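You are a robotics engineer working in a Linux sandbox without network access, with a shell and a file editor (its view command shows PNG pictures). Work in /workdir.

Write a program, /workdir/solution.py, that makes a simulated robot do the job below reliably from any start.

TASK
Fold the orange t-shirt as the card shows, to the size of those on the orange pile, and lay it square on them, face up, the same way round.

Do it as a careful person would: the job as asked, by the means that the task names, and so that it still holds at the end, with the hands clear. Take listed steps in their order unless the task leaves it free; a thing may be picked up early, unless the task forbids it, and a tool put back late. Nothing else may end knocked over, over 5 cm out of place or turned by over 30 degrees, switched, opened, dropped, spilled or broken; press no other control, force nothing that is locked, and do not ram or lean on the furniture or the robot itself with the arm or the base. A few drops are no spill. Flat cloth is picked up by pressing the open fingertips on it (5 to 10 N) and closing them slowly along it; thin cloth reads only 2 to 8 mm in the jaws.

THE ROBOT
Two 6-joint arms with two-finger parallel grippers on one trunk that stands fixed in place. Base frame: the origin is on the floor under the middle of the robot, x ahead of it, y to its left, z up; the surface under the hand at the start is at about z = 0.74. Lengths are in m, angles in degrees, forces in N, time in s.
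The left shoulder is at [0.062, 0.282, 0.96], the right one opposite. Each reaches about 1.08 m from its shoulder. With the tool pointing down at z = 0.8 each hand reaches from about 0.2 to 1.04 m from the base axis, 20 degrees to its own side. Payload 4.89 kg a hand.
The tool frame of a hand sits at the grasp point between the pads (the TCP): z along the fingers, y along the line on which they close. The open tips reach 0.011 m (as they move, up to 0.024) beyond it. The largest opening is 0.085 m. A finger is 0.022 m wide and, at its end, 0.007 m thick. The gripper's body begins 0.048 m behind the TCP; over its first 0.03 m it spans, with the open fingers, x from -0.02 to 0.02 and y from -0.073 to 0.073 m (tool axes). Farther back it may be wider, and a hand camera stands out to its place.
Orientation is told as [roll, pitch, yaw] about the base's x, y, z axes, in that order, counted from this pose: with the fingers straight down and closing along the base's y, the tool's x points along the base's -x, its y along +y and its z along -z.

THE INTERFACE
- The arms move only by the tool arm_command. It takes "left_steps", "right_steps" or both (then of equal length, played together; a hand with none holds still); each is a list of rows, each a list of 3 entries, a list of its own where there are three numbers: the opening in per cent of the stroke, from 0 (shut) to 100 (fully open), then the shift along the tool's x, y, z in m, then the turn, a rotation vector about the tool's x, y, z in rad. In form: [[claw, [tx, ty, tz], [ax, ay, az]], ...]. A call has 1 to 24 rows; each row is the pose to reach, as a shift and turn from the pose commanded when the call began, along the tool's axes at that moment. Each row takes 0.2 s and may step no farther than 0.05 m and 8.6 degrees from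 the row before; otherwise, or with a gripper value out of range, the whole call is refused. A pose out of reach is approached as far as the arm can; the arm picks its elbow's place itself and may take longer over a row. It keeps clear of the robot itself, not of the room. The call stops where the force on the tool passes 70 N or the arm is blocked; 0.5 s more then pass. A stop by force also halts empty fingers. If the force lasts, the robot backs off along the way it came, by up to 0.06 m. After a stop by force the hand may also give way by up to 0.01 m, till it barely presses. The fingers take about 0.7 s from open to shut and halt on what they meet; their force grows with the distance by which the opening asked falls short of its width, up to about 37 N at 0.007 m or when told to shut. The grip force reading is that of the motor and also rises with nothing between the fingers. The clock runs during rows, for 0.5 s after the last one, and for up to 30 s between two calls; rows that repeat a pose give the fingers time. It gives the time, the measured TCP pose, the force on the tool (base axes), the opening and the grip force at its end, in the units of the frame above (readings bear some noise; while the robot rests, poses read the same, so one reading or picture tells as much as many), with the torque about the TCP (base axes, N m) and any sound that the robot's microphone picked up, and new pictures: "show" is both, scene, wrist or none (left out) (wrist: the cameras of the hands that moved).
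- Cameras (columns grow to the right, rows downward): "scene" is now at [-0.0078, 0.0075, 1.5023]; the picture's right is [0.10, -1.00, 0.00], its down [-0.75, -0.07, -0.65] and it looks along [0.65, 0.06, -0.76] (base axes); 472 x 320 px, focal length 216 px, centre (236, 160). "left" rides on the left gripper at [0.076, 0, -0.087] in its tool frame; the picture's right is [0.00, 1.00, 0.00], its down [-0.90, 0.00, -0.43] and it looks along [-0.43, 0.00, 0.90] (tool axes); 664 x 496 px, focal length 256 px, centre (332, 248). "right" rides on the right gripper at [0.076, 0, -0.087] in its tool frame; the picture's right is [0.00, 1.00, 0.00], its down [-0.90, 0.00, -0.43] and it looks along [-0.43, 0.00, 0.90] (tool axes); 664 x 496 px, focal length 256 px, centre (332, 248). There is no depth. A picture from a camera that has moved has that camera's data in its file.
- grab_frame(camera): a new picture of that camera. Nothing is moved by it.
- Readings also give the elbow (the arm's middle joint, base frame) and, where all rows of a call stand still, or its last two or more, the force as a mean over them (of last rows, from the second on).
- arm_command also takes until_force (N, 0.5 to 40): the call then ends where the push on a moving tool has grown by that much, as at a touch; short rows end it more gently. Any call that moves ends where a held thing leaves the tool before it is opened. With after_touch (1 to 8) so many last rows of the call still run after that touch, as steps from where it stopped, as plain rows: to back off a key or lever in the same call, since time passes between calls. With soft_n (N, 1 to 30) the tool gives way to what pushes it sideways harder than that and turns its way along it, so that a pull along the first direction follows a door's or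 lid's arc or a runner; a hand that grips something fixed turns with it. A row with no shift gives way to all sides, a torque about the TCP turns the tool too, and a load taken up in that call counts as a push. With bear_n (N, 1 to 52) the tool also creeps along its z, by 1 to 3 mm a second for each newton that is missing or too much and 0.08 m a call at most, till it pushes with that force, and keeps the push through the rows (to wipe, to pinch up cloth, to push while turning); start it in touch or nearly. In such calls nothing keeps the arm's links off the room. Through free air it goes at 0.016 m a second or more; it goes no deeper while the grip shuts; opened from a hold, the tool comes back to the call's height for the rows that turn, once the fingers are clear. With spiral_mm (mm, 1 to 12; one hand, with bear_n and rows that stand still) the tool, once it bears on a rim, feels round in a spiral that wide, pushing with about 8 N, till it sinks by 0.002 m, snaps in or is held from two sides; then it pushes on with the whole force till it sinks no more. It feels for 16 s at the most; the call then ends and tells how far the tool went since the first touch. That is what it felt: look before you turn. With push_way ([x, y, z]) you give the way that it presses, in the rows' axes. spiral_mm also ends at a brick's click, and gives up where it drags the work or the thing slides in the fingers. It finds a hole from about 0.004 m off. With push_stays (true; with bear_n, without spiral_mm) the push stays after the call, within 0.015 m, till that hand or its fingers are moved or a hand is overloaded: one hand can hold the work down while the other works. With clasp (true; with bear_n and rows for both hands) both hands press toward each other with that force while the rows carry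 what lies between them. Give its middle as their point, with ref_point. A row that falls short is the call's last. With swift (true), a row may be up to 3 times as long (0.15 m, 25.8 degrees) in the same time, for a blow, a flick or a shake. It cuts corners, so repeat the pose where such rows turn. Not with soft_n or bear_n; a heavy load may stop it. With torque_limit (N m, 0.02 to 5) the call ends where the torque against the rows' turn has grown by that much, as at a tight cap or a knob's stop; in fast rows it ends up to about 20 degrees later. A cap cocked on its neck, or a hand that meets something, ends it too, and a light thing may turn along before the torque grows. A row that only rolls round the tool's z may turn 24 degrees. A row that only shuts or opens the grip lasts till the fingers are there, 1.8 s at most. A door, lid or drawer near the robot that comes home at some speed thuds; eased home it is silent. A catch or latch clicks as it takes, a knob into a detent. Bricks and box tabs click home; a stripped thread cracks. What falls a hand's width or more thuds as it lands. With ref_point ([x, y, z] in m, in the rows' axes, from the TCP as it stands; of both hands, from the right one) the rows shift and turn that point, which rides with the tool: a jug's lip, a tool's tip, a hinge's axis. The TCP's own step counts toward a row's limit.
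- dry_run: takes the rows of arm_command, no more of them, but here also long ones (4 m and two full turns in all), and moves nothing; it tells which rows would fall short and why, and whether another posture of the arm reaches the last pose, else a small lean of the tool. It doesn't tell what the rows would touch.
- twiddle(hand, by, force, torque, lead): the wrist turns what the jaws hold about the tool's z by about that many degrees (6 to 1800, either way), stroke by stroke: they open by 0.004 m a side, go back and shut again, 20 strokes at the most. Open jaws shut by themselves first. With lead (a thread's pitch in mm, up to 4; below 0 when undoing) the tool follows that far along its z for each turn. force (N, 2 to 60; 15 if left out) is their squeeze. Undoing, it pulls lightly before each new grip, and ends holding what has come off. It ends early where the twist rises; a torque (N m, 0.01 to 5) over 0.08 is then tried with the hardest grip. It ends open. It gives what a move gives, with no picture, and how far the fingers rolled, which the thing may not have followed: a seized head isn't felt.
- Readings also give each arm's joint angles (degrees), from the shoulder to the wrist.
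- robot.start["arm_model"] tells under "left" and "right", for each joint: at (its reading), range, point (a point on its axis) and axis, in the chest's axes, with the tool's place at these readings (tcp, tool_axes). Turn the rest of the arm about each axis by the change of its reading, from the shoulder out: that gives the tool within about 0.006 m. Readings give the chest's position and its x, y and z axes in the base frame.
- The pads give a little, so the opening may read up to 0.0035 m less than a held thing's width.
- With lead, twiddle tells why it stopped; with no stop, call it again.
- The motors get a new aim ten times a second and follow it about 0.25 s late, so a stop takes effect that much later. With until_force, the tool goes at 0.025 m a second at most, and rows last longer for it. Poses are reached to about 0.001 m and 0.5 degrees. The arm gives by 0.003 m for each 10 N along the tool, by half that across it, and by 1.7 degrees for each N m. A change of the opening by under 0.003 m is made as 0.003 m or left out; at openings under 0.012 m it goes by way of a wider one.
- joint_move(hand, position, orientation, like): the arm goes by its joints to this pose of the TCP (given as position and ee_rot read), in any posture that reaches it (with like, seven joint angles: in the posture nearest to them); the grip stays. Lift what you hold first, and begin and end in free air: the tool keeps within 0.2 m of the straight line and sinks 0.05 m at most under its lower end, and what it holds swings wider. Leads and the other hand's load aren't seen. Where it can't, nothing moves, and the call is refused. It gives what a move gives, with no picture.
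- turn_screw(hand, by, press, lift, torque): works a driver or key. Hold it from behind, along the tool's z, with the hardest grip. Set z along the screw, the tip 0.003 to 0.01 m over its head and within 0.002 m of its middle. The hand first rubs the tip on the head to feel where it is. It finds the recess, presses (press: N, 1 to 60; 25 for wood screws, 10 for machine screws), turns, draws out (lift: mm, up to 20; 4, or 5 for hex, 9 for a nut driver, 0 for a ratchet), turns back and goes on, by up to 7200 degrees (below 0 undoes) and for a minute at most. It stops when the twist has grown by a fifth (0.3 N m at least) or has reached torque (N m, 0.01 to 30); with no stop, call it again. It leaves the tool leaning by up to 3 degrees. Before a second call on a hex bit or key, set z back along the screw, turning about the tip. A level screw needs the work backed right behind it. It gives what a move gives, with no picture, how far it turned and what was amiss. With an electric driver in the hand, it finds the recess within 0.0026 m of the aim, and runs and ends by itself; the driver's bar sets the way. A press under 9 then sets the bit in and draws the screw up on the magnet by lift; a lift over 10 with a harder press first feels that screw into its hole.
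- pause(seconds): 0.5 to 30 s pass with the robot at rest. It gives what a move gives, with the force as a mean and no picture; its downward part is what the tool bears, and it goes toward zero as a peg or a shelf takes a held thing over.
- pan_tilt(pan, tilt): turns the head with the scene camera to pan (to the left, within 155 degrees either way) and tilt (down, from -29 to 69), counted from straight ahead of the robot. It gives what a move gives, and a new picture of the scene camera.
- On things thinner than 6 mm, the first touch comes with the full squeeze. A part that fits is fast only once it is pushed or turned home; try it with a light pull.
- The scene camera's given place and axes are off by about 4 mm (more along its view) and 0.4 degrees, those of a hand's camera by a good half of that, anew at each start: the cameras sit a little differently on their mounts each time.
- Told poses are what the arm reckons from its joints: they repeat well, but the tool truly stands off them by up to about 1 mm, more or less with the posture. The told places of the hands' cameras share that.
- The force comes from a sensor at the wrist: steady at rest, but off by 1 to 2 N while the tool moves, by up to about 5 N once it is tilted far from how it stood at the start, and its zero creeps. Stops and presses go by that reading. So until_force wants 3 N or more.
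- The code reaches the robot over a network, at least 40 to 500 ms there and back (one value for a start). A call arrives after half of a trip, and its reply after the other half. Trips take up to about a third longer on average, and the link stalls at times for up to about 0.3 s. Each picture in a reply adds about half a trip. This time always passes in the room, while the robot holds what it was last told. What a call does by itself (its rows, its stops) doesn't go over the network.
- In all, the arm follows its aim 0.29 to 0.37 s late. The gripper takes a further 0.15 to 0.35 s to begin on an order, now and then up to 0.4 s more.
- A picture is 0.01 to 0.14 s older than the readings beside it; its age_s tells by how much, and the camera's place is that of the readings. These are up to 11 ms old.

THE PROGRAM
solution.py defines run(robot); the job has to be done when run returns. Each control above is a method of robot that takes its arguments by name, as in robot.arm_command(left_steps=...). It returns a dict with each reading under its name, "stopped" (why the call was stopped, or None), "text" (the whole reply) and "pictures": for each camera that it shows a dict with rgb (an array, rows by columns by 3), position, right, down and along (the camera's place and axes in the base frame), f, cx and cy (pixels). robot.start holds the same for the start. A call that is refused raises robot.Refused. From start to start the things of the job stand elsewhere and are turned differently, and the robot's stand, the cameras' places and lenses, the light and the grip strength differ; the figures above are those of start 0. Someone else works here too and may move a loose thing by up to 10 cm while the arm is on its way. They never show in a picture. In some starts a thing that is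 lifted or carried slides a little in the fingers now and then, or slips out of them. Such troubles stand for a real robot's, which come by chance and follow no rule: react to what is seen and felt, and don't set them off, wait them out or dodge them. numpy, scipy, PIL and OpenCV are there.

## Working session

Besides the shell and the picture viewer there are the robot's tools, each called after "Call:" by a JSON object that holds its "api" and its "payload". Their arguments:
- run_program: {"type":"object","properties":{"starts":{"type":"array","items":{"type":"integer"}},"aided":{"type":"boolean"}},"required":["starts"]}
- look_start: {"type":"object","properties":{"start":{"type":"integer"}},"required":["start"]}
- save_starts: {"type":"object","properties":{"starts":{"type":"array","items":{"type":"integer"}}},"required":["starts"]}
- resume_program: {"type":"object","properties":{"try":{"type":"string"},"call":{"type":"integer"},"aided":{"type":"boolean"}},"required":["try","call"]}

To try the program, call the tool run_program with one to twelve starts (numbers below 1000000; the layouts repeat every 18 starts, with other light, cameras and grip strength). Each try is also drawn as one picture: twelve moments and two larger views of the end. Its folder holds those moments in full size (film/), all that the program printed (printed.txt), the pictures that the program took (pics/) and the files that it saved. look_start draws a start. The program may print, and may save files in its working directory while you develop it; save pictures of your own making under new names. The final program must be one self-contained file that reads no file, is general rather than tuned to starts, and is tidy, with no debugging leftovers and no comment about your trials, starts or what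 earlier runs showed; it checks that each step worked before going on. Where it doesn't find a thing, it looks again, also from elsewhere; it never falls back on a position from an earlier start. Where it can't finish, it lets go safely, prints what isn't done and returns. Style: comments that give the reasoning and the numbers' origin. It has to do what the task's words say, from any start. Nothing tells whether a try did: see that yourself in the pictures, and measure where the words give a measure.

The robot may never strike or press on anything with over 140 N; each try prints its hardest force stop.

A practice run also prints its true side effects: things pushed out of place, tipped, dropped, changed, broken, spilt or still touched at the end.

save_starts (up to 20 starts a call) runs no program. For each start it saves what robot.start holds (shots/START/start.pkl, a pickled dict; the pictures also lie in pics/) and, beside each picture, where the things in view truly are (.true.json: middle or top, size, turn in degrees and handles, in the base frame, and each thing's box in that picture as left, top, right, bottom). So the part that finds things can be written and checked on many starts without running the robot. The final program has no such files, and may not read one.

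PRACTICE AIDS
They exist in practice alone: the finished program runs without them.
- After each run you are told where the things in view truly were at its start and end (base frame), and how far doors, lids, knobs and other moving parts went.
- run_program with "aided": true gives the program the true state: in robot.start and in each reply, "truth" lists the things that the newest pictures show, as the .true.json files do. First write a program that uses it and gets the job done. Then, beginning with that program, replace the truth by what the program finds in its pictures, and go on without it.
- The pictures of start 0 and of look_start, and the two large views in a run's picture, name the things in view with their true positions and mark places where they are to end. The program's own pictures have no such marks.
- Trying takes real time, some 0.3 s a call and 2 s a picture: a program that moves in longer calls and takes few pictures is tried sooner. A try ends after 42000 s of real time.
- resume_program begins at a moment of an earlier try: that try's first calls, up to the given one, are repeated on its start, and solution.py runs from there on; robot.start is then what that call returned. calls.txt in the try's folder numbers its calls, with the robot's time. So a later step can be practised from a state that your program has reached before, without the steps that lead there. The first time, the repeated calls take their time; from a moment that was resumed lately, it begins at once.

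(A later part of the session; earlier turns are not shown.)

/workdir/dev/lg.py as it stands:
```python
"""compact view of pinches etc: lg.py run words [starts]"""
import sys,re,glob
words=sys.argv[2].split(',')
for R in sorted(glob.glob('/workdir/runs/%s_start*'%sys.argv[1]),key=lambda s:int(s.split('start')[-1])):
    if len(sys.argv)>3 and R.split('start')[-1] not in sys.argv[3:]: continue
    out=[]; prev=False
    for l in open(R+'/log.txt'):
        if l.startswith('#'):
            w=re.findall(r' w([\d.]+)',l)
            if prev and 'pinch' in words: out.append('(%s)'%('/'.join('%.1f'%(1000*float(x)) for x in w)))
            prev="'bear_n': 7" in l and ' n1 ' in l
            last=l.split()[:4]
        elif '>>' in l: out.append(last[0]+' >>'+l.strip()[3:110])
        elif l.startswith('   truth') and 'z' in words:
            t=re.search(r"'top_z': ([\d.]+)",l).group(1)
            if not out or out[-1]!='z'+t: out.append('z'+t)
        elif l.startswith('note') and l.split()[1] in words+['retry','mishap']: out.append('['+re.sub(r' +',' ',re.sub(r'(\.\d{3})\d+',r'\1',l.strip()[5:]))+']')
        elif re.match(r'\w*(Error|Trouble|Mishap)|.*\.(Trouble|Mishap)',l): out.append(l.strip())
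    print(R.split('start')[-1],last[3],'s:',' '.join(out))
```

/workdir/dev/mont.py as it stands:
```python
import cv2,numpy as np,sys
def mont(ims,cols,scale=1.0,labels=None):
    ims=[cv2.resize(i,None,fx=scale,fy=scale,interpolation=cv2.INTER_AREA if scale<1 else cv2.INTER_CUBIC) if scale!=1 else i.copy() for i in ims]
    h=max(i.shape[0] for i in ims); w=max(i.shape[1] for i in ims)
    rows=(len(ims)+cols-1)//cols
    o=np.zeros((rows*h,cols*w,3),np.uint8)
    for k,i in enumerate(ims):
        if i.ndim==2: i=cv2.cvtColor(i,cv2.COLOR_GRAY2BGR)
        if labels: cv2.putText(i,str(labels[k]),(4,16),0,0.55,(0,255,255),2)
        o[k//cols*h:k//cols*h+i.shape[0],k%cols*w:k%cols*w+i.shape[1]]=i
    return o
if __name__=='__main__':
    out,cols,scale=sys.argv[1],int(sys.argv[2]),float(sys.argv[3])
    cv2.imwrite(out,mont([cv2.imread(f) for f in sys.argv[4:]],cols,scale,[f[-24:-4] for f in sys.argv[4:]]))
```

Call:
{"api": "run_program", "payload": {"starts": [97,115,133,151,91,109,92,93,95,96,98,101], "aided": true}}

```text
start 97: the program ran to its end; ended at 251 s after 104 calls; force stops 0; side effects: none; picture: runs/029_start97/film.png
truly, at the start (base frame, m): orange t-shirt middle [0.634, -0.062, 0.751], its own corners (two of the hem, then the upper outer ends) [[0.531, 0.069, 0.742], [0.478, -0.218, 0.742], [0.702, -0.28, 0.741], [0.618, 0.115, 0.741]], the middle of its top edge [0.806, -0.018, 0.742], 54% lying open; folded orange t-shirt middle [0.628, -0.55, 0.771], turned -90.0 degrees; folded orange t-shirt middle [0.637, -0.558, 0.75], turned -93.0 degrees; folding card middle [0.875, -0.481, 0.842], turned -89.0 degrees; teal lantern rib middle [0.732, 0.398, 0.81], turned -180.0 degrees; lantern stem middle [0.53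, 0.416, 0.808], turned -90.0 degrees
truly, at the end (base frame, m): orange t-shirt middle [0.601, -0.556, 0.795], its own corners (two of the hem, then the upper outer ends) [[0.726, -0.513, 0.792], [0.708, -0.609, 0.789], [0.627, -0.528, 0.791], [0.613, -0.583, 0.786]], the middle of its top edge [0.718, -0.56, 0.786], 25% lying open; folded orange t-shirt middle [0.628, -0.55, 0.771], turned -90.0 degrees; folded orange t-shirt middle [0.637, -0.558, 0.75], turned -93.0 degrees; folding card middle [0.875, -0.481, 0.842], turned -89.0 degrees

start 115: the program ran to its end; ended at 225 s after 103 calls; force stops 0; side effects: none; picture: runs/029_start115/film.png
truly, at the start (base frame, m): orange t-shirt middle [0.634, -0.062, 0.751], its own corners (two of the hem, then the upper outer ends) [[0.531, 0.069, 0.742], [0.478, -0.218, 0.742], [0.702, -0.28, 0.741], [0.618, 0.115, 0.741]], the middle of its top edge [0.806, -0.018, 0.742], 54% lying open; teal lantern rib middle [0.732, 0.398, 0.81], turned -180.0 degrees; folded orange t-shirt middle [0.628, -0.55, 0.771], turned -90.0 degrees; folded orange t-shirt middle [0.637, -0.558, 0.75], turned -93.0 degrees; teal lantern rib middle [0.732, 0.436, 0.81], turned -180.0 degrees; lantern stem middle [0.53, 0.416, 0.808], turned -90.0 degrees; teal lantern rib middle [0.732, 0.474, 0.81], turned -180.0 degrees; folding card middle [0.875, -0.481, 0.842], turned -89.0 degrees; teal lantern rib middle [0.732, 0.512, 0.81], turned -180.0 degrees; rib rack middle [0.735, 0.474, 0.75], turned -90.0 degrees; teal lantern rib middle [0.732, 0.55, 0.81], turned -180.0 degrees; stem holder middle [0.53, 0.474, 0.748], turned -90.0 degrees
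truly, at the end (base frame, m): orange t-shirt middle [0.618, -0.55, 0.793], its own corners (two of the hem, then the upper outer ends) [[0.706, -0.488, 0.783], [0.739, -0.644, 0.785], [0.671, -0.541, 0.789], [0.633, -0.578, 0.786]], the middle of its top edge [0.742, -0.541, 0.783], 30% lying open; folded orange t-shirt middle [0.628, -0.55, 0.771], turned -90.0 degrees; folded orange t-shirt middle [0.637, -0.558, 0.75], turned -93.0 degrees; folding card middle [0.875, -0.481, 0.842], turned -89.0 degrees

start 133: the program ran to its end; ended at 258 s after 112 calls; force stops 0; side effects: none; picture: runs/029_start133/film.png
truly, at the start (base frame, m): orange t-shirt middle [0.634, -0.062, 0.751], its own corners (two of the hem, then the upper outer ends) [[0.531, 0.069, 0.742], [0.478, -0.218, 0.742], [0.702, -0.28, 0.741], [0.618, 0.115, 0.741]], the middle of its top edge [0.806, -0.018, 0.742], 54% lying open; folded orange t-shirt middle [0.628, -0.55, 0.771], turned -90.0 degrees; lantern stem middle [0.53, 0.416, 0.808], turned -90.0 degrees; folded orange t-shirt middle [0.637, -0.558, 0.75], turned -93.0 degrees; teal lantern rib middle [0.732, 0.398, 0.81], turned -180.0 degrees; teal lantern rib middle [0.732, 0.436, 0.81], turned -180.0 degrees; folding card middle [0.875, -0.481, 0.842], turned -89.0 degrees; stem holder middle [0.53, 0.474, 0.748], turned -90.0 degrees; teal lantern rib middle [0.732, 0.474, 0.81], turned -180.0 degrees
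truly, at the end (base frame, m): orange t-shirt middle [0.621, -0.539, 0.793], its own corners (two of the hem, then the upper outer ends) [[0.749, -0.446, 0.783], [0.744, -0.608, 0.787], [0.646, -0.513, 0.795], [0.663, -0.489, 0.791]], the middle of its top edge [0.734, -0.52, 0.784], 28% lying open; folded orange t-shirt middle [0.628, -0.55, 0.771], turned -90.0 degrees; folded orange t-shirt middle [0.637, -0.558, 0.75], turned -93.0 degrees; folding card middle [0.875, -0.481, 0.842], turned -89.0 degrees

start 151: the program ran to its end; ended at 232 s after 105 calls; force stops 0; side effects: none; picture: runs/029_start151/film.png
truly, at the start (base frame, m): orange t-shirt middle [0.634, -0.062, 0.751], its own corners (two of the hem, then the upper outer ends) [[0.531, 0.069, 0.742], [0.478, -0.218, 0.742], [0.702, -0.28, 0.741], [0.618, 0.115, 0.741]], the middle of its top edge [0.806, -0.018, 0.742], 54% lying open; lantern stem middle [0.53, 0.416, 0.808], turned -90.0 degrees; folded orange t-shirt middle [0.628, -0.55, 0.771], turned -90.0 degrees; teal lantern rib middle [0.732, 0.398, 0.81], turned -180.0 degrees; folded orange t-shirt middle [0.637, -0.558, 0.75], turned -93.0 degrees; teal lantern rib middle [0.732, 0.436, 0.81], turned -180.0 degrees; stem holder middle [0.53, 0.474, 0.748], turned -90.0 degrees; teal lantern rib middle [0.732, 0.474, 0.81], turned -180.0 degrees; folding card middle [0.875, -0.481, 0.842], turned -89.0 degrees
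truly, at the end (base frame, m): orange t-shirt middle [0.612, -0.545, 0.794], its own corners (two of the hem, then the upper outer ends) [[0.699, -0.507, 0.783], [0.707, -0.628, 0.787], [0.66, -0.523, 0.802], [0.623, -0.569, 0.787]], the middle of its top edge [0.742, -0.528, 0.783], 29% lying open; folded orange t-shirt middle [0.628, -0.55, 0.771], turned -90.0 degrees; folded orange t-shirt middle [0.637, -0.558, 0.75], turned -93.0 degrees; folding card middle [0.875, -0.481, 0.842], turned -89.0 degrees

start 91: the program ran to its end; ended at 264 s after 102 calls; force stops 0; side effects: none; picture: runs/029_start91/film.png
truly, at the start (base frame, m): orange t-shirt middle [0.668, -0.044, 0.751], its own corners (two of the hem, then the upper outer ends) [[0.551, 0.075, 0.742], [0.529, -0.215, 0.742], [0.758, -0.253, 0.741], [0.632, 0.13, 0.741]], the middle of its top edge [0.834, 0.018, 0.742], 54% lying open; folded orange t-shirt middle [0.623, -0.496, 0.771], turned -97.0 degrees; folded orange t-shirt middle [0.632, -0.51, 0.75], turned -99.0 degrees; teal lantern rib middle [0.732, 0.448, 0.81], turned -180.0 degrees; teal lantern rib middle [0.732, 0.486, 0.81], turned -180.0 degrees; lantern stem middle [0.53, 0.466, 0.808], turned -90.0 degrees; folding card middle [0.879, -0.483, 0.842], turned -89.0 degrees; teal lantern rib middle [0.732, 0.524, 0.81], turned -180.0 degrees; rib rack middle [0.735, 0.524, 0.75], turned -90.0 degrees; teal lantern rib middle [0.732, 0.562, 0.81], turned -180.0 degrees; stem holder middle [0.53, 0.524, 0.748], turned -90.0 degrees
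truly, at the end (base frame, m): orange t-shirt middle [0.607, -0.494, 0.793], its own corners (two of the hem, then the upper outer ends) [[0.716, -0.449, 0.787], [0.716, -0.569, 0.787], [0.672, -0.473, 0.795], [0.632, -0.517, 0.786]], the middle of its top edge [0.731, -0.501, 0.783], 28% lying open; folded orange t-shirt middle [0.632, -0.51, 0.75], turned -99.0 degrees; folding card middle [0.879, -0.483, 0.842], turned -89.0 degrees

start 109: the program ran to its end; ended at 228 s after 105 calls; force stops 0; side effects: none; picture: runs/029_start109/film.png
truly, at the start (base frame, m): orange t-shirt middle [0.668, -0.044, 0.751], its own corners (two of the hem, then the upper outer ends) [[0.551, 0.075, 0.742], [0.529, -0.215, 0.742], [0.758, -0.253, 0.741], [0.632, 0.13, 0.741]], the middle of its top edge [0.834, 0.018, 0.742], 54% lying open; folded orange t-shirt middle [0.623, -0.496, 0.771], turned -97.0 degrees; folded orange t-shirt middle [0.632, -0.51, 0.75], turned -99.0 degrees; folding card middle [0.879, -0.483, 0.842], turned -89.0 degrees; lantern stem middle [0.53, 0.466, 0.808], turned -90.0 degrees; teal lantern rib middle [0.732, 0.448, 0.81], turned -180.0 degrees; teal lantern rib middle [0.732, 0.486, 0.81], turned -180.0 degrees; stem holder middle [0.53, 0.524, 0.748], turned -90.0 degrees
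truly, at the end (base frame, m): orange t-shirt middle [0.619, -0.503, 0.793], its own corners (two of the hem, then the upper outer ends) [[0.75, -0.456, 0.789], [0.734, -0.581, 0.779], [0.675, -0.478, 0.795], [0.644, -0.54, 0.788]], the middle of its top edge [0.736, -0.518, 0.784], 28% lying open; folded orange t-shirt middle [0.623, -0.496, 0.771], turned -97.0 degrees; folded orange t-shirt middle [0.632, -0.51, 0.75], turned -99.0 degrees; folding card middle [0.879, -0.483, 0.842], turned -89.0 degrees

start 92: the program ran to its end; ended at 252 s after 104 calls; force stops 0; side effects: none; picture: runs/029_start92/film.png
truly, at the start (base frame, m): orange t-shirt middle [0.621, -0.095, 0.751], its own corners (two of the hem, then the upper outer ends) [[0.519, 0.038, 0.742], [0.462, -0.248, 0.742], [0.685, -0.314, 0.741], [0.607, 0.082, 0.741]], the middle of its top edge [0.793, -0.054, 0.742], 54% lying open; folded orange t-shirt middle [0.6, -0.489, 0.771], turned -88.0 degrees; folding card middle [0.851, -0.498, 0.842], turned -87.0 degrees; folded orange t-shirt middle [0.61, -0.495, 0.75], turned -91.0 degrees; lantern stem middle [0.53, 0.466, 0.808], turned -90.0 degrees; teal lantern rib middle [0.732, 0.448, 0.81], turned -180.0 degrees
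truly, at the end (base frame, m): orange t-shirt middle [0.584, -0.492, 0.794], its own corners (two of the hem, then the upper outer ends) [[0.705, -0.423, 0.786], [0.7, -0.528, 0.785], [0.595, -0.459, 0.793], [0.595, -0.532, 0.79]], the middle of its top edge [0.698, -0.487, 0.786], 26% lying open; folded orange t-shirt middle [0.6, -0.489, 0.771], turned -88.0 degrees; folded orange t-shirt middle [0.61, -0.495, 0.75], turned -91.0 degrees; folding card middle [0.851, -0.498, 0.842], turned -87.0 degrees

start 93: the program ran to its end; ended at 243 s after 101 calls; force stops 0; side effects: none; picture: runs/029_start93/film.png
truly, at the start (base frame, m): orange t-shirt middle [0.698, 0.018, 0.751], its own corners (two of the hem, then the upper outer ends) [[0.65, 0.178, 0.742], [0.495, -0.069, 0.742], [0.68, -0.209, 0.741], [0.748, 0.188, 0.741]], the middle of its top edge [0.874, -0.005, 0.742], 54% lying open; folded orange t-shirt middle [0.584, -0.383, 0.771], turned -92.0 degrees; folded orange t-shirt middle [0.593, -0.393, 0.75], turned -94.0 degrees; folding card middle [0.852, -0.467, 0.842], turned -88.0 degrees; lantern stem middle [0.53, 0.516, 0.808], turned -90.0 degrees
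truly, at the end (base frame, m): orange t-shirt middle [0.58, -0.388, 0.792], its own corners (two of the hem, then the upper outer ends) [[0.695, -0.318, 0.787], [0.679, -0.46, 0.787], [0.634, -0.368, 0.793], [0.606, -0.425, 0.787]], the middle of its top edge [0.706, -0.387, 0.781], 29% lying open; folded orange t-shirt middle [0.584, -0.383, 0.771], turned -92.0 degrees; folded orange t-shirt middle [0.593, -0.393, 0.75], turned -94.0 degrees; folding card middle [0.852, -0.467, 0.842], turned -88.0 degrees

start 95: the program ran to its end; ended at 258 s after 103 calls; force stops 0; side effects: none; picture: runs/029_start95/film.png
truly, at the start (base frame, m): orange t-shirt middle [0.666, 0.007, 0.751], its own corners (two of the hem, then the upper outer ends) [[0.588, 0.155, 0.742], [0.483, -0.116, 0.742], [0.691, -0.219, 0.741], [0.682, 0.184, 0.741]], the middle of its top edge [0.842, 0.018, 0.742], 54% lying open; folded orange t-shirt middle [0.589, -0.372, 0.771], turned -91.0 degrees; folded orange t-shirt middle [0.598, -0.381, 0.75], turned -94.0 degrees; lantern stem middle [0.53, 0.516, 0.808], turned -90.0 degrees; teal lantern rib middle [0.732, 0.498, 0.81], turned -180.0 degrees; folding card middle [0.856, -0.459, 0.842], turned -86.0 degrees; teal lantern rib middle [0.732, 0.536, 0.81], turned -180.0 degrees; teal lantern rib middle [0.732, 0.574, 0.81], turned -180.0 degrees; stem holder middle [0.53, 0.574, 0.748], turned -90.0 degrees; teal lantern rib middle [0.732, 0.612, 0.81], turned -180.0 degrees; rib rack middle [0.735, 0.574, 0.75], turned -90.0 degrees; teal lantern rib middle [0.732, 0.65, 0.81], turned -180.0 degrees
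truly, at the end (base frame, m): orange t-shirt middle [0.581, -0.371, 0.793], its own corners (two of the hem, then the upper outer ends) [[0.697, -0.326, 0.785], [0.69, -0.426, 0.787], [0.612, -0.338, 0.796], [0.596, -0.402, 0.787]], the middle of its top edge [0.705, -0.365, 0.783], 28% lying open; folded orange t-shirt middle [0.589, -0.372, 0.771], turned -91.0 degrees; folded orange t-shirt middle [0.598, -0.381, 0.75], turned -94.0 degrees; folding card middle [0.856, -0.459, 0.842], turned -86.0 degrees

start 96: the program ran to its end; ended at 225 s after 104 calls; force stops 0; side effects: none; picture: runs/029_start96/film.png
truly, at the start (base frame, m): orange t-shirt middle [0.657, 0.009, 0.751], its own corners (two of the hem, then the upper outer ends) [[0.533, 0.12, 0.742], [0.53, -0.171, 0.742], [0.761, -0.194, 0.741], [0.611, 0.18, 0.741]], the middle of its top edge [0.819, 0.081, 0.742], 54% lying open; folded orange t-shirt middle [0.587, -0.451, 0.771], turned -93.0 degrees; folded orange t-shirt middle [0.596, -0.462, 0.75], turned -96.0 degrees; folding card middle [0.848, -0.395, 0.842], turned -89.0 degrees; lantern stem middle [0.53, 0.516, 0.808], turned -90.0 degrees; teal lantern rib middle [0.732, 0.498, 0.81], turned -180.0 degrees; teal lantern rib middle [0.732, 0.536, 0.81], turned -180.0 degrees
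truly, at the end (base frame, m): orange t-shirt middle [0.584, -0.45, 0.793], its own corners (two of the hem, then the upper outer ends) [[0.686, -0.394, 0.787], [0.681, -0.514, 0.785], [0.645, -0.42, 0.797], [0.603, -0.478, 0.788]], the middle of its top edge [0.713, -0.457, 0.773], 29% lying open; folded orange t-shirt middle [0.587, -0.451, 0.771], turned -93.0 degrees; folded orange t-shirt middle [0.596, -0.462, 0.75], turned -96.0 degrees; folding card middle [0.848, -0.395, 0.842], turned -89.0 degrees

start 98: the program ran to its end; ended at 260 s after 102 calls; force stops 0; side effects: none; picture: runs/029_start98/film.png
truly, at the start (base frame, m): orange t-shirt middle [0.682, 0.01, 0.751], its own corners (two of the hem, then the upper outer ends) [[0.602, 0.157, 0.742], [0.502, -0.117, 0.742], [0.712, -0.215, 0.741], [0.696, 0.187, 0.741]], the middle of its top edge [0.859, 0.025, 0.742], 54% lying open; folded orange t-shirt middle [0.589, -0.38, 0.771], turned -92.0 degrees; teal lantern rib middle [0.732, 0.498, 0.81], turned -180.0 degrees; folded orange t-shirt middle [0.598, -0.389, 0.75], turned -94.0 degrees; folding card middle [0.847, -0.446, 0.842], turned -90.0 degrees; teal lantern rib middle [0.732, 0.536, 0.81], turned -180.0 degrees; lantern stem middle [0.53, 0.516, 0.808], turned -90.0 degrees; teal lantern rib middle [0.732, 0.574, 0.81], turned -180.0 degrees; teal lantern rib middle [0.732, 0.612, 0.81], turned -180.0 degrees; rib rack middle [0.735, 0.574, 0.75], turned -90.0 degrees; stem holder middle [0.53, 0.574, 0.748], turned -90.0 degrees
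truly, at the end (base frame, m): orange t-shirt middle [0.584, -0.38, 0.793], its own corners (two of the hem, then the upper outer ends) [[0.701, -0.336, 0.786], [0.697, -0.428, 0.793], [0.621, -0.341, 0.795], [0.593, -0.428, 0.79]], the middle of its top edge [0.706, -0.377, 0.782], 27% lying open; folded orange t-shirt middle [0.589, -0.38, 0.771], turned -92.0 degrees; folded orange t-shirt middle [0.598, -0.389, 0.75], turned -94.0 degrees; folding card middle [0.847, -0.446, 0.842], turned -90.0 degrees

start 101: the program ran to its end; ended at 251 s after 106 calls; force stops 0; side effects: none; picture: runs/029_start101/film.png
truly, at the start (base frame, m): orange t-shirt middle [0.686, 0.032, 0.751], its own corners (two of the hem, then the upper outer ends) [[0.609, 0.18, 0.742], [0.503, -0.091, 0.742], [0.711, -0.194, 0.741], [0.703, 0.209, 0.741]], the middle of its top edge [0.862, 0.043, 0.742], 54% lying open; folded orange t-shirt middle [0.628, -0.371, 0.771], turned -87.0 degrees; folded orange t-shirt middle [0.639, -0.377, 0.75], turned -89.0 degrees; folding card middle [0.887, -0.436, 0.842], turned -89.0 degrees; lantern stem middle [0.53, 0.516, 0.808], turned -90.0 degrees
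truly, at the end (base frame, m): orange t-shirt middle [0.612, -0.364, 0.793], its own corners (two of the hem, then the upper outer ends) [[0.722, -0.303, 0.787], [0.726, -0.41, 0.797], [0.63, -0.326, 0.796], [0.624, -0.399, 0.79]], the middle of its top edge [0.731, -0.356, 0.784], 27% lying open; folded orange t-shirt middle [0.628, -0.371, 0.771], turned -87.0 degrees; folded orange t-shirt middle [0.639, -0.377, 0.75], turned -89.0 degrees; folding card middle [0.887, -0.436, 0.842], turned -89.0 degrees
```

```bash
cd /workdir/dev; python ster.py '029_*' 0
```

```text
91 far 0.114 near -0.135 left 0.116 right -0.112 h pct [0.022 0.027 0.031 0.053]
92 far 0.107 near -0.125 left 0.104 right -0.111 h pct [0.019 0.024 0.029 0.053]
93 far 0.122 near -0.124 left 0.112 right -0.121 h pct [0.025 0.03  0.036 0.053]
95 far 0.120 near -0.121 left 0.110 right -0.109 h pct [0.021 0.025 0.029 0.053]
96 far 0.121 near -0.120 left 0.113 right -0.111 h pct [0.022 0.028 0.033 0.053]
97 far 0.102 near -0.133 left 0.096 right -0.118 h pct [0.003 0.028 0.05  0.053]
98 far 0.123 near -0.116 left 0.100 right -0.105 h pct [0.015 0.018 0.022 0.053]
101 far 0.117 near -0.126 left 0.120 right -0.097 h pct [0.021 0.027 0.031 0.048]
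109 far 0.129 near -0.115 left 0.105 right -0.121 h pct [0.011 0.028 0.047 0.053]
115 far 0.121 near -0.127 left 0.114 right -0.119 h pct [0.007 0.025 0.046 0.053]
133 far 0.123 near -0.120 left 0.124 right -0.104 h pct [0.004 0.028 0.047 0.053]
151 far 0.121 near -0.130 left 0.121 right -0.107 h pct [0.006 0.025 0.05  0.053]
```

View /workdir/dev/out/a.png

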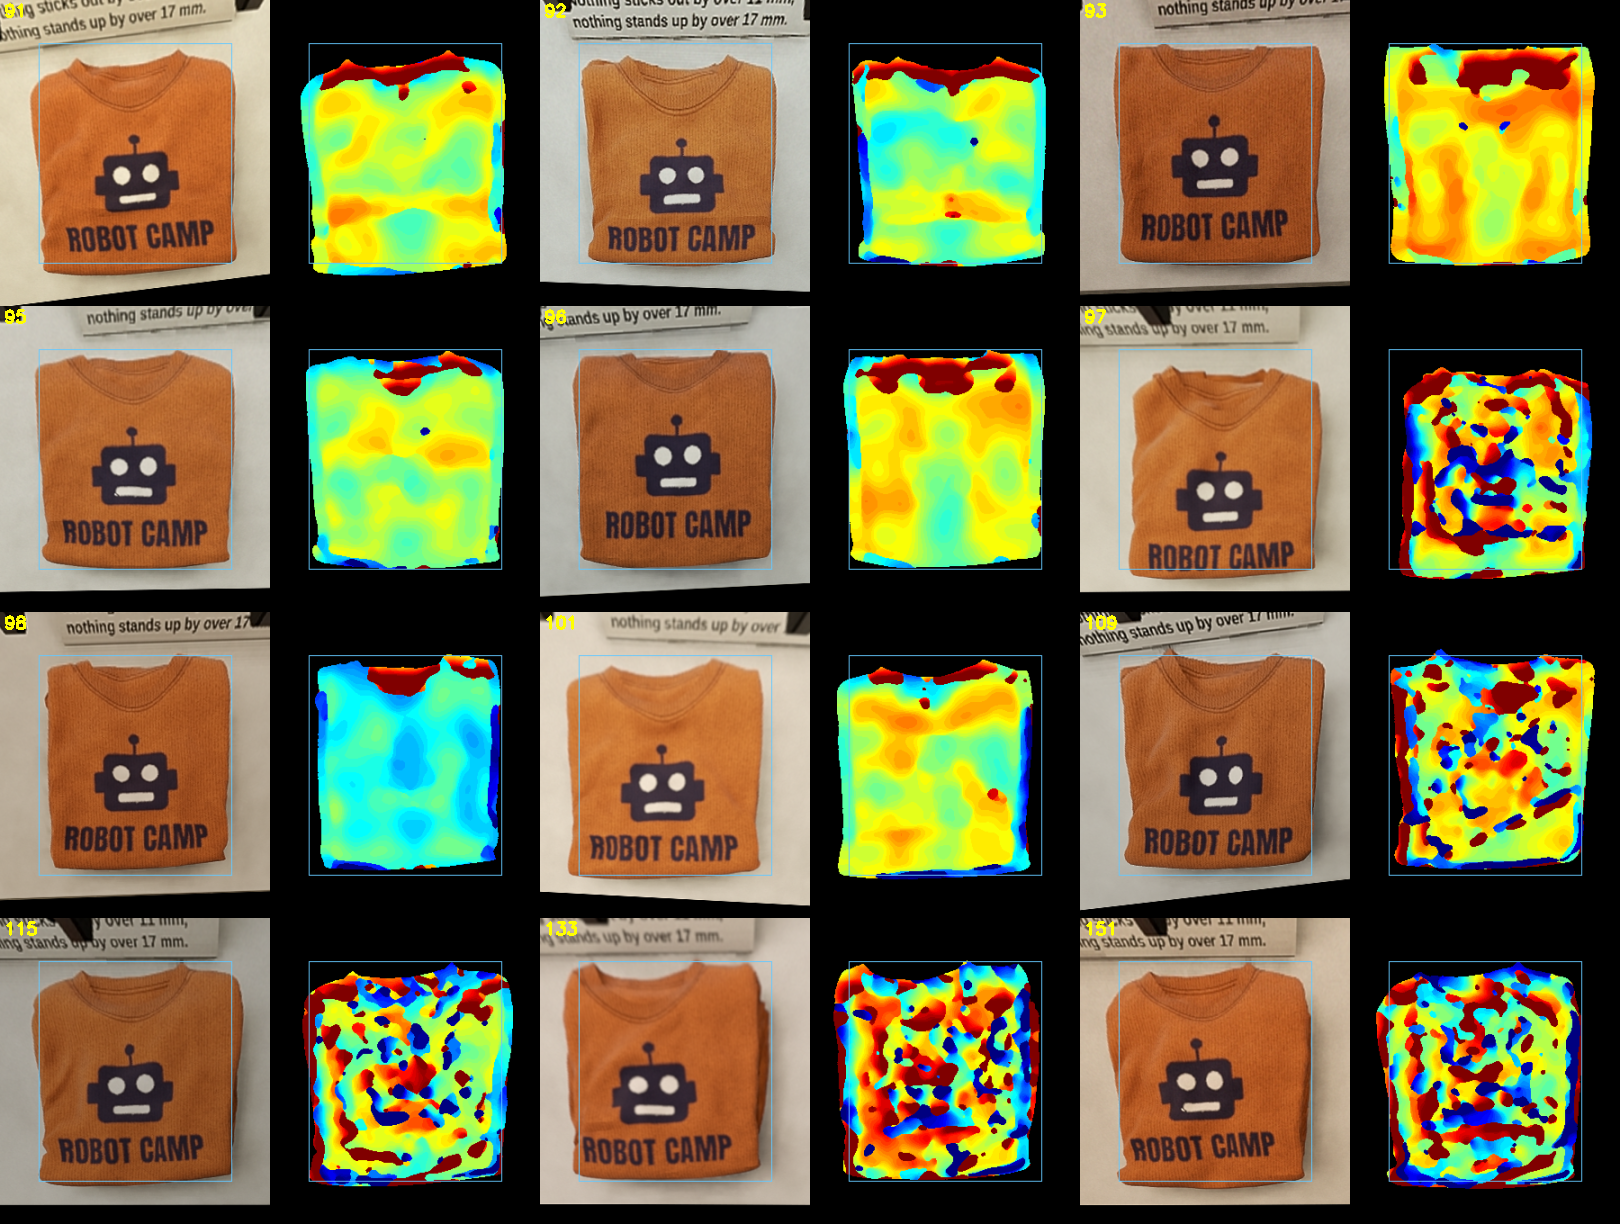

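```bash
cd /workdir/dev; sed -i "s/elif '>>' in l:/elif '>>' in l and 'as was asked' not in l:/" lg.py; python lg.py 029 variant,pinch,z,take,lay,inspect | cut -c1-420; python lg.py 029 agree | sed 's/agree //g' | tr -d '[]' | cut -c1-140
```

```text
91 6633 s: [variant {}] z0.792 (3.5/4.4) z0.771 (2.4/3.3) z0.757 (2.9/2.4) z0.767 (3.3/2.4) z0.781 (3.3/3.3) z0.774 [take [ 0.422 -0. ] 0.459 0.253 0.211] z1.095 [lay 0.257 0.032] z0.813 [inspect [-0.131 -0.109] [0.122 0.118] 0.011 282 [0.087 0.000]]
92 6494 s: [variant {'lay_first': 0.032}] z0.792 (4.4/4.4) z0.768 (3.7/2.8) z0.754 (2.8/2.1) z0.776 (2.1/2.1) z0.786 (3.2/3.2) z0.779 [take [0.423 0.001] 0.355 0.250 0.201] z1.092 [lay 0.267 0.032] z0.814 [inspect [-0.126 -0.108] [0.110 0.107] 0.008 401 [ 0.065 -0.002]]
93 6327 s: [variant {'lay_first': 0.032}] z0.792 (2.9/4.5) z0.77 (3.2/2.9) z0.772 (2.9/1.9) z0.773 (1.3/2.9) z0.771 (3.2/2.9) z0.775 [take [0.429 0.002] 0.326 0.256 0.214] z1.092 [lay 0.274 0.033] z0.812 [inspect [-0.124 -0.119] [0.130 0.113] 0.009 380 [0.091 0.002]]
95 6613 s: [variant {'lay_first': 0.032}] z0.792 (3.6/3.3) z0.769 (3.9/3.6) z0.756 (2.7/2.4) z0.774 (2.4/1.5) z0.786 (3.3/2.7) z0.779 [take [0.427 0.000] 0.248 0.253 0.204] z1.09 [lay 0.269 0.031] z0.811 [inspect [-0.122 -0.107] [0.124 0.113] 0.006 375 [0.086 0.004 ]]
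96 6084 s: [variant {'bite_in': 0.024}] z0.792 (4.3/3.5) z0.767 (2.4/3.2) z0.753 (1.9/2.4) z0.765 (1.9/1.9) z0.774 z0.773 (2.7/3.2) z0.777 [take [0.424 0.002] 0.494 0.252 0.207] z1.092 [lay 0.260 0.033] z0.811 [inspect [-0.121 -0.109] [0.124 0.113] 0.006 428 [ 0.093 -0.001]]
97 7182 s: [variant {}] z0.792 (4.0/3.6) z0.769 (2.3/5.3) z0.756 (1.7/1.7) z0.774 (2.7/2.1) z0.772 (3.6/5.7) z0.785 [take [ 0.413 -0.002] 0.422 0.243 0.207] z1.086 [lay 0.200 0.037] z0.815 [inspect [-0.132 -0.113] [0.105 0.101] 0.013 304 [ 0.068 -0.002]]
98 6702 s: [variant {'bite_in': 0.024}] z0.792 (3.6/3.1) z0.771 (2.9/3.1) z0.756 (2.9/2.9) z0.77 (4.1/1.9) z0.783 (3.1/4.1) z0.781 [take [0.427 0.000] 0.169 0.249 0.198] z1.089 [lay 0.257 0.032] z0.813 [inspect [-0.117 -0.102] [0.126 0.105] 0.008 330 [0.087 0.003]]
101 6861 s: [variant {'bite_in': 0.024}] z0.792 (3.6/3.6) z0.768 (3.2/2.4) z0.756 (2.4/2.0) z0.776 (3.6/2.0) z0.782 (3.2/3.6) z0.783 [take [ 0.419 -0.004] 0.270 0.249 0.209] z1.09 [lay 0.260 0.034] z0.812 [inspect [-0.126 -0.100] [0.118 0.117] 0.010 302 [0.084 0.011]]
109 6374 s: [variant {'swing_from': 0.02, 'run_up': 0.07}] z0.792 (3.6/4.1) z0.771 (2.8/4.1) z0.756 (2.4/2.4) z0.765 (3.6/2.8) z0.764 (3.2/2.4) z0.774 [take [ 0.422 -0.002 ] 0.443 0.249 0.207] z1.085 [lay 0.244 0.034] z0.812 [inspect [-0.119 -0.122] [0.126 0.108] 0.014 384 [ 0.078 -0.006]]
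115 5963 s: [variant {'dip': 0.065}] z0.792 (2.4/3.2) z0.772 (3.2/2.0) z0.758 (2.4/2.0) z0.775 (3.6/2.4) z0.783 z0.782 (2.8/2.8) z0.783 [take [ 0.423 -0.002] 0.689 0.253 0.216] z1.091 [lay 0.207 0.032] z0.811 [inspect [-0.125 -0.117] [0.127 0.121] 0.014 347 [0.086 0.005]]
133 6863 s: [variant {'run_up': 0.13, 'dip': 0.065}] z0.792 (4.0/4.0) z0.765 (3.2/2.9) z0.76 (2.4/1.9) z0.772 (0.8/0.0) [retry ['right', 'left']] (2.4/1.6) z0.783 (3.5/2.9) z0.781 [take [ 0.422 -0.002] 0.380 0.249 0.208] z1.088 [lay 0.209 0.034] z0.813 [inspect [-0.121 -0.101] [0.124 0.127] 0.019 284 [0.091 0.018]]
151 5884 s: [variant {'run_up': 0.07, 'dip': 0.055}] z0.792 (3.3/4.0) z0.766 (2.6/2.3) z0.758 (2.3/2.0) z0.777 (2.3/2.0) z0.784 (3.3/2.6) z0.778 [take [0.427 0.000] 0.479 0.255 0.209] z1.096 [lay 0.203 0.031] z0.815 [inspect [-0.131 -0.104] [0.126 0.121] 0.013 287 [0.096 0.014]]
91 6633 s: 1. 0.985 1. 1. 1. 1. 0.997 1.  1. 1. 1. 1. 0.994 0.984
92 6494 s: 1. 0.988 1. 1. 0.999 0.998 1. 1. 1. 1. 0.988 1.  0.979 0.994
93 6327 s: 1. 0.998 1. 1. 1. 1. 1. 1. 1. 1. 1. 1. 0.999 1. 
95 6613 s: 1. 0.991 1. 1. 1. 1. 1. 1. 1. 1. 0.993 1.  0.981 1. 
96 6084 s: 1. 0.987 1. 1. 1. 1. 1. 1. 1. 1. 1. 1. 0.999 1. 
97 7182 s: 1. 0.981 0.988 1.  1. 0.993 0.997 1.  1. 1. 0.987 0.997 0.978 0.978
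98 6702 s: 1. 0.994 0.995 1.  1. 0.994 1. 1. 1. 1. 0.99 1.  0.982 1. 
101 6861 s: 0.983 0.996 0.995 0.999 1. 0.994 1. 1. 1. 1. 0.986 0.995 0.979 0.987
109 6374 s: 1. 0.992 1. 1. 1. 1. 1. 1. 1. 1. 1. 1. 1. 1.
115 5963 s: 1. 0.986 1. 1. 1. 1. 1. 1. 1. 1. 0.99 1.  0.978 1. 
133 6863 s: 1. 0.991 1. 1. 1. 1. 1. 1. retry 'right', 'left' 1. 1. 1. 1. 1. 1.
151 5884 s: 0.997 0.989 1. 0.998 0.997 0.998 1. 1. 1. 1. 1. 1. 1. 0.981
```

```bash
cd /workdir/dev; ls; cat mk.sh; wc -l src/*.py; cat src/a_head.py src/b_vision.py
```

```text
base.py
caps.py
crumple.npy
d_job_018.py
d_job_024.py
d_job_old.py
e1.py
e2.py
e3.py
e4.py
e5.py
e5_022.py
e5_023.py
e5_024.py
e5_025.py
e5_027.py
e5_028.py
e6.py
e7.py
e8.py
e9.py
endv.py
fin.py
fit.py
harness.py
hv.py
ik2.py
kin.py
lg.py
log.txt
m1.py
m2.py
mk.sh
mkv.py
mock.py
mont.py
old
out
p1.py
p10.py
p2.py
p3.py
p4.py
p5.py
p6.py
p7.py
p8.py
p9.py
sh2.py
show.py
src
st.py
ster.py
t1.py
t2.py
t3.py
t4.py
t5.py
t6.py
t7.py
t8.py
t9.py
v1.py
var.sh
viz.py
zoom.py
#!/bin/bash
# usage: mk.sh experiment.py   (no argument: the clean program)
cd /workdir/dev
if [ -z "$1" ]; then cat src/*.py > ../solution.py; else cat src/*.py harness.py "$1" > ../solution.py; fi
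python -m py_compile ../solution.py && rm -rf ../__pycache__
  133 src/a_head.py
  147 src/b_vision.py
  152 src/c_arms.py
  533 src/d_job.py
    8 src/z_run.py
  973 total
"""Fold the orange t-shirt as the card shows and lay it on the pile.

The card's steps are: face down, sides in, hem to top, turn over. Each step is
planned from a hand camera's picture and checked in the next one.
Lengths are in metres, angles in degrees, openings in per cent of the stroke.
"""
import cv2
import numpy as np
from scipy.spatial import cKDTree
from scipy.spatial.transform import Rotation

HANDS = ("left", "right")
SIDE = {"left": 1, "right": -1}
X, Y, Z = np.eye(3)

TABLE = 0.7405          # height at which the finger tips meet the table
CLOTH = TABLE + 0.002   # top of the flat shirt: two layers of 1 mm
PILE_TOP = 0.781        # two folded shirts of 0.02 each
TIP = 0.024             # shut finger tips reach this far beyond the TCP
STROKE = 0.085          # the jaws' largest opening
EMPTY = 0.0011          # jaws that read less hold no fold of cloth, not even of one layer

# The shirt laid flat, as (along, across) from the point between the collar's peaks.
PEAK = np.array([0.0, 0.058])
SEAM = np.array([0.043, 0.153])
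SLEEVE_TIP = np.array([0.119, 0.276])
HEM = np.array([0.494, 0.177])
SHOULDER_LINE = float(np.linalg.norm(SLEEVE_TIP - PEAK))


class Trouble(Exception):
    """The job cannot go on."""


class Mishap(Trouble):
    """A step went wrong, but may be tried again after a fresh look."""


# ---------------------------------------------------------------- geometry

def unit(v):
    return np.asarray(v, float) / np.linalg.norm(v)


def about(axis, degrees):
    return Rotation.from_rotvec(unit(axis) * np.radians(degrees)).as_matrix()


def down(yaw=0.0):
    """Tool axes with the fingers straight down; at yaw 0 they close along y."""
    return about(Z, yaw) @ np.diag([-1.0, 1.0, -1.0])


def heading(v):
    return float(np.degrees(np.arctan2(v[1], v[0])))


def wrap(degrees, period=360.0):
    return (degrees + period / 2) % period - period / 2


def flat(v, z=0.0):
    return np.array([v[0], v[1], z])


class Frame:
    """Axes in the table's plane: u along the shirt, v to the left of u."""

    def __init__(self, origin, angle):
        self.origin, self.angle = np.array(origin, float), float(angle)
        self.u, self.v = about(Z, angle)[:2, :2].T

    def at(self, along, across):
        return self.origin + np.multiply.outer(along, self.u) + np.multiply.outer(across, self.v)

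    def local(self, points):
        return (np.asarray(points) - self.origin) @ np.array([self.u, self.v]).T

    def is_near(self, other, distance, degrees):
        return np.linalg.norm(self.origin - other.origin) < distance and abs(self.angle - other.angle) < degrees


def area(outline):
    return cv2.contourArea(np.float32(outline))


def resampled(outline, step=0.002):
    """The closed outline, anticlockwise, with evenly spaced points."""
    if cv2.contourArea(np.float32(outline), True) < 0:
        outline = outline[::-1]
    ring = np.vstack([outline, outline[:1]])
    s = np.r_[0, np.cumsum(np.linalg.norm(np.diff(ring, axis=0), axis=1))]
    t = np.arange(0, s[-1], step)
    return np.c_[np.interp(t, s, ring[:, 0]), np.interp(t, s, ring[:, 1])]


def inside(outline, points):
    """How far the points lie inside the outline (negative: outside)."""
    ring = np.float32(outline)
    return np.array([cv2.pointPolygonTest(ring, (float(x), float(y)), True)
                     for x, y in np.atleast_2d(points)])


def boxed(outline, angle):
    """The smallest rectangle round an outline: its frame, with the origin in the middle
    of one end and u nearest to this angle, its length and its width."""
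    turn = cv2.minAreaRect(np.float32(outline))[2]
    axes = Frame((0, 0), angle + wrap(turn - angle, 90))
    low, high = axes.local(outline).min(0), axes.local(outline).max(0)
    return Frame(axes.at(low[0], (low[1] + high[1]) / 2), axes.angle), *(high - low)


def fitted(model, outline, guess):
    """The frame near `guess` in which the model's edge points lie on the outline,
    and how far each stays from it. Points that fit badly get less and less say."""
    tree, frame = cKDTree(outline), guess
    for slack in np.geomspace(0.04, 0.004, 40):
        miss, index = tree.query(frame.at(*model.T))
        weight = 1 / (1 + (miss / slack) ** 2)
        mine, theirs = np.average(model, 0, weight), np.average(outline[index], 0, weight)
        (xx, xy), (yx, yy) = ((model - mine).T * weight) @ (outline[index] - theirs)
        angle = heading((xx + yy, xy - yx))
        frame = Frame(theirs - Frame((0, 0), angle).at(*mine), angle)
    return frame, tree.query(frame.at(*model.T))[0]


def searched(model, outline, guess):
    """The best fit from nine guesses, so that a thing moved by 0.1 is found as well."""
    shifts = (0, -0.07, 0.07)
    fits = [fitted(model, outline, Frame(guess.origin + (x, y), guess.angle)) for x in shifts for y in shifts]
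    return min(fits, key=lambda fit: np.minimum(fit[1], 0.02).mean())


# ------------------------------------------------------------------ vision

ORANGE = 0.42   # halfway between the warmth of the cloth and that of the table


def onto(pic, pixels, z):
    """Where the rays through these pixels (column, row) meet the height z."""
    pixels = np.asarray(pixels, float) + 0.5
    rays = (np.array(pic["along"])
            + np.outer((pixels[:, 0] - pic["cx"]) / pic["f"], pic["right"])
            + np.outer((pixels[:, 1] - pic["cy"]) / pic["f"], pic["down"]))
    eye = np.array(pic["position"])
    reach = (z - eye[2]) / np.minimum(rays[:, 2], -0.05)
    return eye[:2] + rays[:, :2] * reach[:, None]


def colours_at(pic, points, z):
    """The colours in which the picture shows a grid of points at this height; black beyond its border."""
    rays = np.dstack([points, np.full(points.shape[:2], z)]) - pic["position"]
    scale = pic["f"] / np.maximum(rays @ pic["along"], 1e-3)
    columns, rows = pic["cx"] + scale * (rays @ pic["right"]), pic["cy"] + scale * (rays @ pic["down"])
    return np.float32(cv2.remap(pic["rgb"], np.float32(columns - 0.5), np.float32(rows - 0.5), cv2.INTER_LINEAR))


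def grid(low, high, step):
    return np.stack(np.meshgrid(*(np.arange(a, b, step) for a, b in zip(low, high)), indexing="ij"), -1)


def warmth(rgb):
    """(red - blue) / red: about 0.78 on the cloth and 0.05 on the table, in any light."""
    rgb = np.float32(rgb)
    return (rgb[..., 0] - rgb[..., 2]) / np.maximum(rgb[..., 0], 60.0)


def orange_outlines(pic, z):
    """Outlines of the orange things, taken to lie at this height. They are cut out
    of a threefold enlargement, which puts an edge to a third of a pixel."""
    rgb = cv2.GaussianBlur(np.float32(pic["rgb"]), (0, 0), 0.6)
    rgb = cv2.resize(rgb, None, fx=3, fy=3, interpolation=cv2.INTER_LINEAR)
    mask = np.uint8((warmth(rgb) > ORANGE) & (rgb[..., 1] < 0.85 * rgb[..., 0]))
    mask = cv2.morphologyEx(mask, cv2.MORPH_OPEN, np.ones((3, 3), np.uint8))
    outlines = []
    for ring in cv2.findContours(mask, cv2.RETR_EXTERNAL, cv2.CHAIN_APPROX_NONE)[0]:
        if cv2.contourArea(ring) < 400:
            continue
        within = cv2.drawContours(np.zeros_like(mask), [ring], 0, 1, -1) & mask
        colour = np.percentile(rgb[within > 0], 50, axis=0)
        # Wood passes the cut too, but as a whole it is paler or darker than the cloth.
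        if warmth(colour) > 0.62 and colour[0] - colour[2] > 70:
            smooth = cv2.blur(np.float32(np.tile(ring[:, 0], (3, 1))), (1, 5))
            outlines.append(onto(pic, (smooth[len(ring):2 * len(ring):2] + 0.5) / 3 - 0.5, z))
    return outlines


def print_on(pic, outline, z):
    """The points, one for each 4 by 4 mm, at which the print shows within the outline."""
    points = grid(outline.min(0), outline.max(0), 0.004)
    ink = points[warmth(colours_at(pic, points, z)) < ORANGE]
    return ink[inside(outline, ink) > 0.006]


def agreement(pic, outline, spot, bounds):
    """The share of the table round this spot, within bounds, that is cloth or bare just as the outline has it.
    The black fingers don't count, nor does a band in which raised edges seem to shift."""
    points = grid(np.maximum(spot - 0.11, bounds[0]), np.minimum(spot + 0.11, bounds[1]), 0.007)
    colours = colours_at(pic, points, CLOTH + 0.004).reshape(-1, 3)
    depth = inside(outline, points.reshape(-1, 2))
    counts = (abs(depth) > 0.015) & (colours[:, 0] > 75)
    return np.mean((warmth(colours) > ORANGE)[counts] == (depth > 0)[counts])


def table_edges(pic):
    """x of the white table's near and far edge, and y of its left edge."""
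    points = grid((0.33, -0.3), (1.10, 0.75), 0.002)
    xs, ys, darkest = points[:, 0, 0], points[0, :, 1], colours_at(pic, points, TABLE).min(-1)
    # White is bright in all three colours; floor, green table and cloth are not.
    white = darkest > 0.72 * np.percentile(darkest, 85)
    ahead = np.flatnonzero(white.mean(1) > 0.15)
    across = np.flatnonzero(white[ahead[0]:ahead[-1]].mean(0) > 0.5)
    return xs[ahead[0]] - 0.001, xs[ahead[-1]] + 0.001, ys[across[-1]] + 0.001


def card_edge(pic, far):
    """y of the card's left edge. Its paper is as white as the table, so it is found by its
    small orange drawings: they stand 0.1 high, the first one 0.058 from that edge."""
    return max((d[:, 1].mean() + 0.058 for d in orange_outlines(pic, TABLE + 0.105)
                if 0.0008 < area(d) < 0.009 and far - 0.22 < d[:, 0].mean() < far and d[:, 1].max() < 0),
               default=-np.inf)


def corners(outline, span=7, least=35.0):
    """Indices of the outward corners of a resampled outline."""
    before, after = outline - np.roll(outline, span, 0), np.roll(outline, -span, 0) - outline
    turn = wrap(np.degrees(np.arctan2(*after.T[::-1]) - np.arctan2(*before.T[::-1])))
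    sharpest = np.max([np.roll(turn, k) for k in range(-span, span + 1)], 0)
    return np.flatnonzero((turn >= sharpest) & (turn > least))


def shoulder_lines(outline):
    """The two edges from the collar's peaks to the sleeves' tips, or None.

    They are the only pair of nearly straight edges of that length which run between
    outward corners and start a neck's width apart. Each comes as points 2 mm apart,
    from the peak outward; going round anticlockwise, the first leads to the collar.
    """
    n, marks = len(outline), corners(outline)
    runs = []
    for i in marks:
        for j in marks:
            chord, arc = np.linalg.norm(outline[j] - outline[i]), (j - i) % n * 0.002
            if abs(chord - SHOULDER_LINE) < 0.035 and arc < 1.08 * chord:
                runs.append((i, j, abs(chord - SHOULDER_LINE) + arc - chord))
    pairs = [(e + f, i, j, k, m) for i, j, e in runs for k, m, f in runs
             if 0.03 < (k - j) % n * 0.002 < 0.20
             and 0.03 < np.linalg.norm(outline[k] - outline[j]) < 0.14]
    if not pairs:
        return None
    _, i, j, k, m = min(pairs)
    return (outline[(j - np.arange((j - i) % n + 1)) % n],
            outline[(k + np.arange((m - k) % n + 1)) % n])


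def between(a, b):
    return np.linspace(a, b, int(np.linalg.norm(np.subtract(b, a)) / 0.006) + 2)


# The edges of the flat shirt that show however the sleeves lie: hem, lower sides, shoulders.
HALF_BODY = np.vstack([between((HEM[0], 0), HEM), between(HEM, (0.26, HEM[1])), between(PEAK, SEAM)])
BODY = np.vstack([HALF_BODY, HALF_BODY * (1, -1)])
LOWER_BODY = BODY[BODY[:, 0] > 0.25]


def strip_in(outline, angle):
    """The frame of the shirt with its sides folded in, from its hem and its two sides; or None."""
    frame, length, width = boxed(outline, angle)
    if abs(length - HEM[0]) > 0.04 or width > 0.28:
        return None
    for _ in range(3):
        along, across = frame.local(outline).T
        middle = (along > 0.1) & (along < 0.44)
        slope, offset = np.mean([np.polyfit(along[keep], across[keep], 1)
                                 for keep in (middle & (across > 0), middle & (across < 0))], 0)
        hem = np.median(along[(along > 0.4) & (abs(across) < 0.07)])
        frame = Frame(frame.at(hem - HEM[0], offset), frame.angle + np.degrees(slope))
    return frame
```

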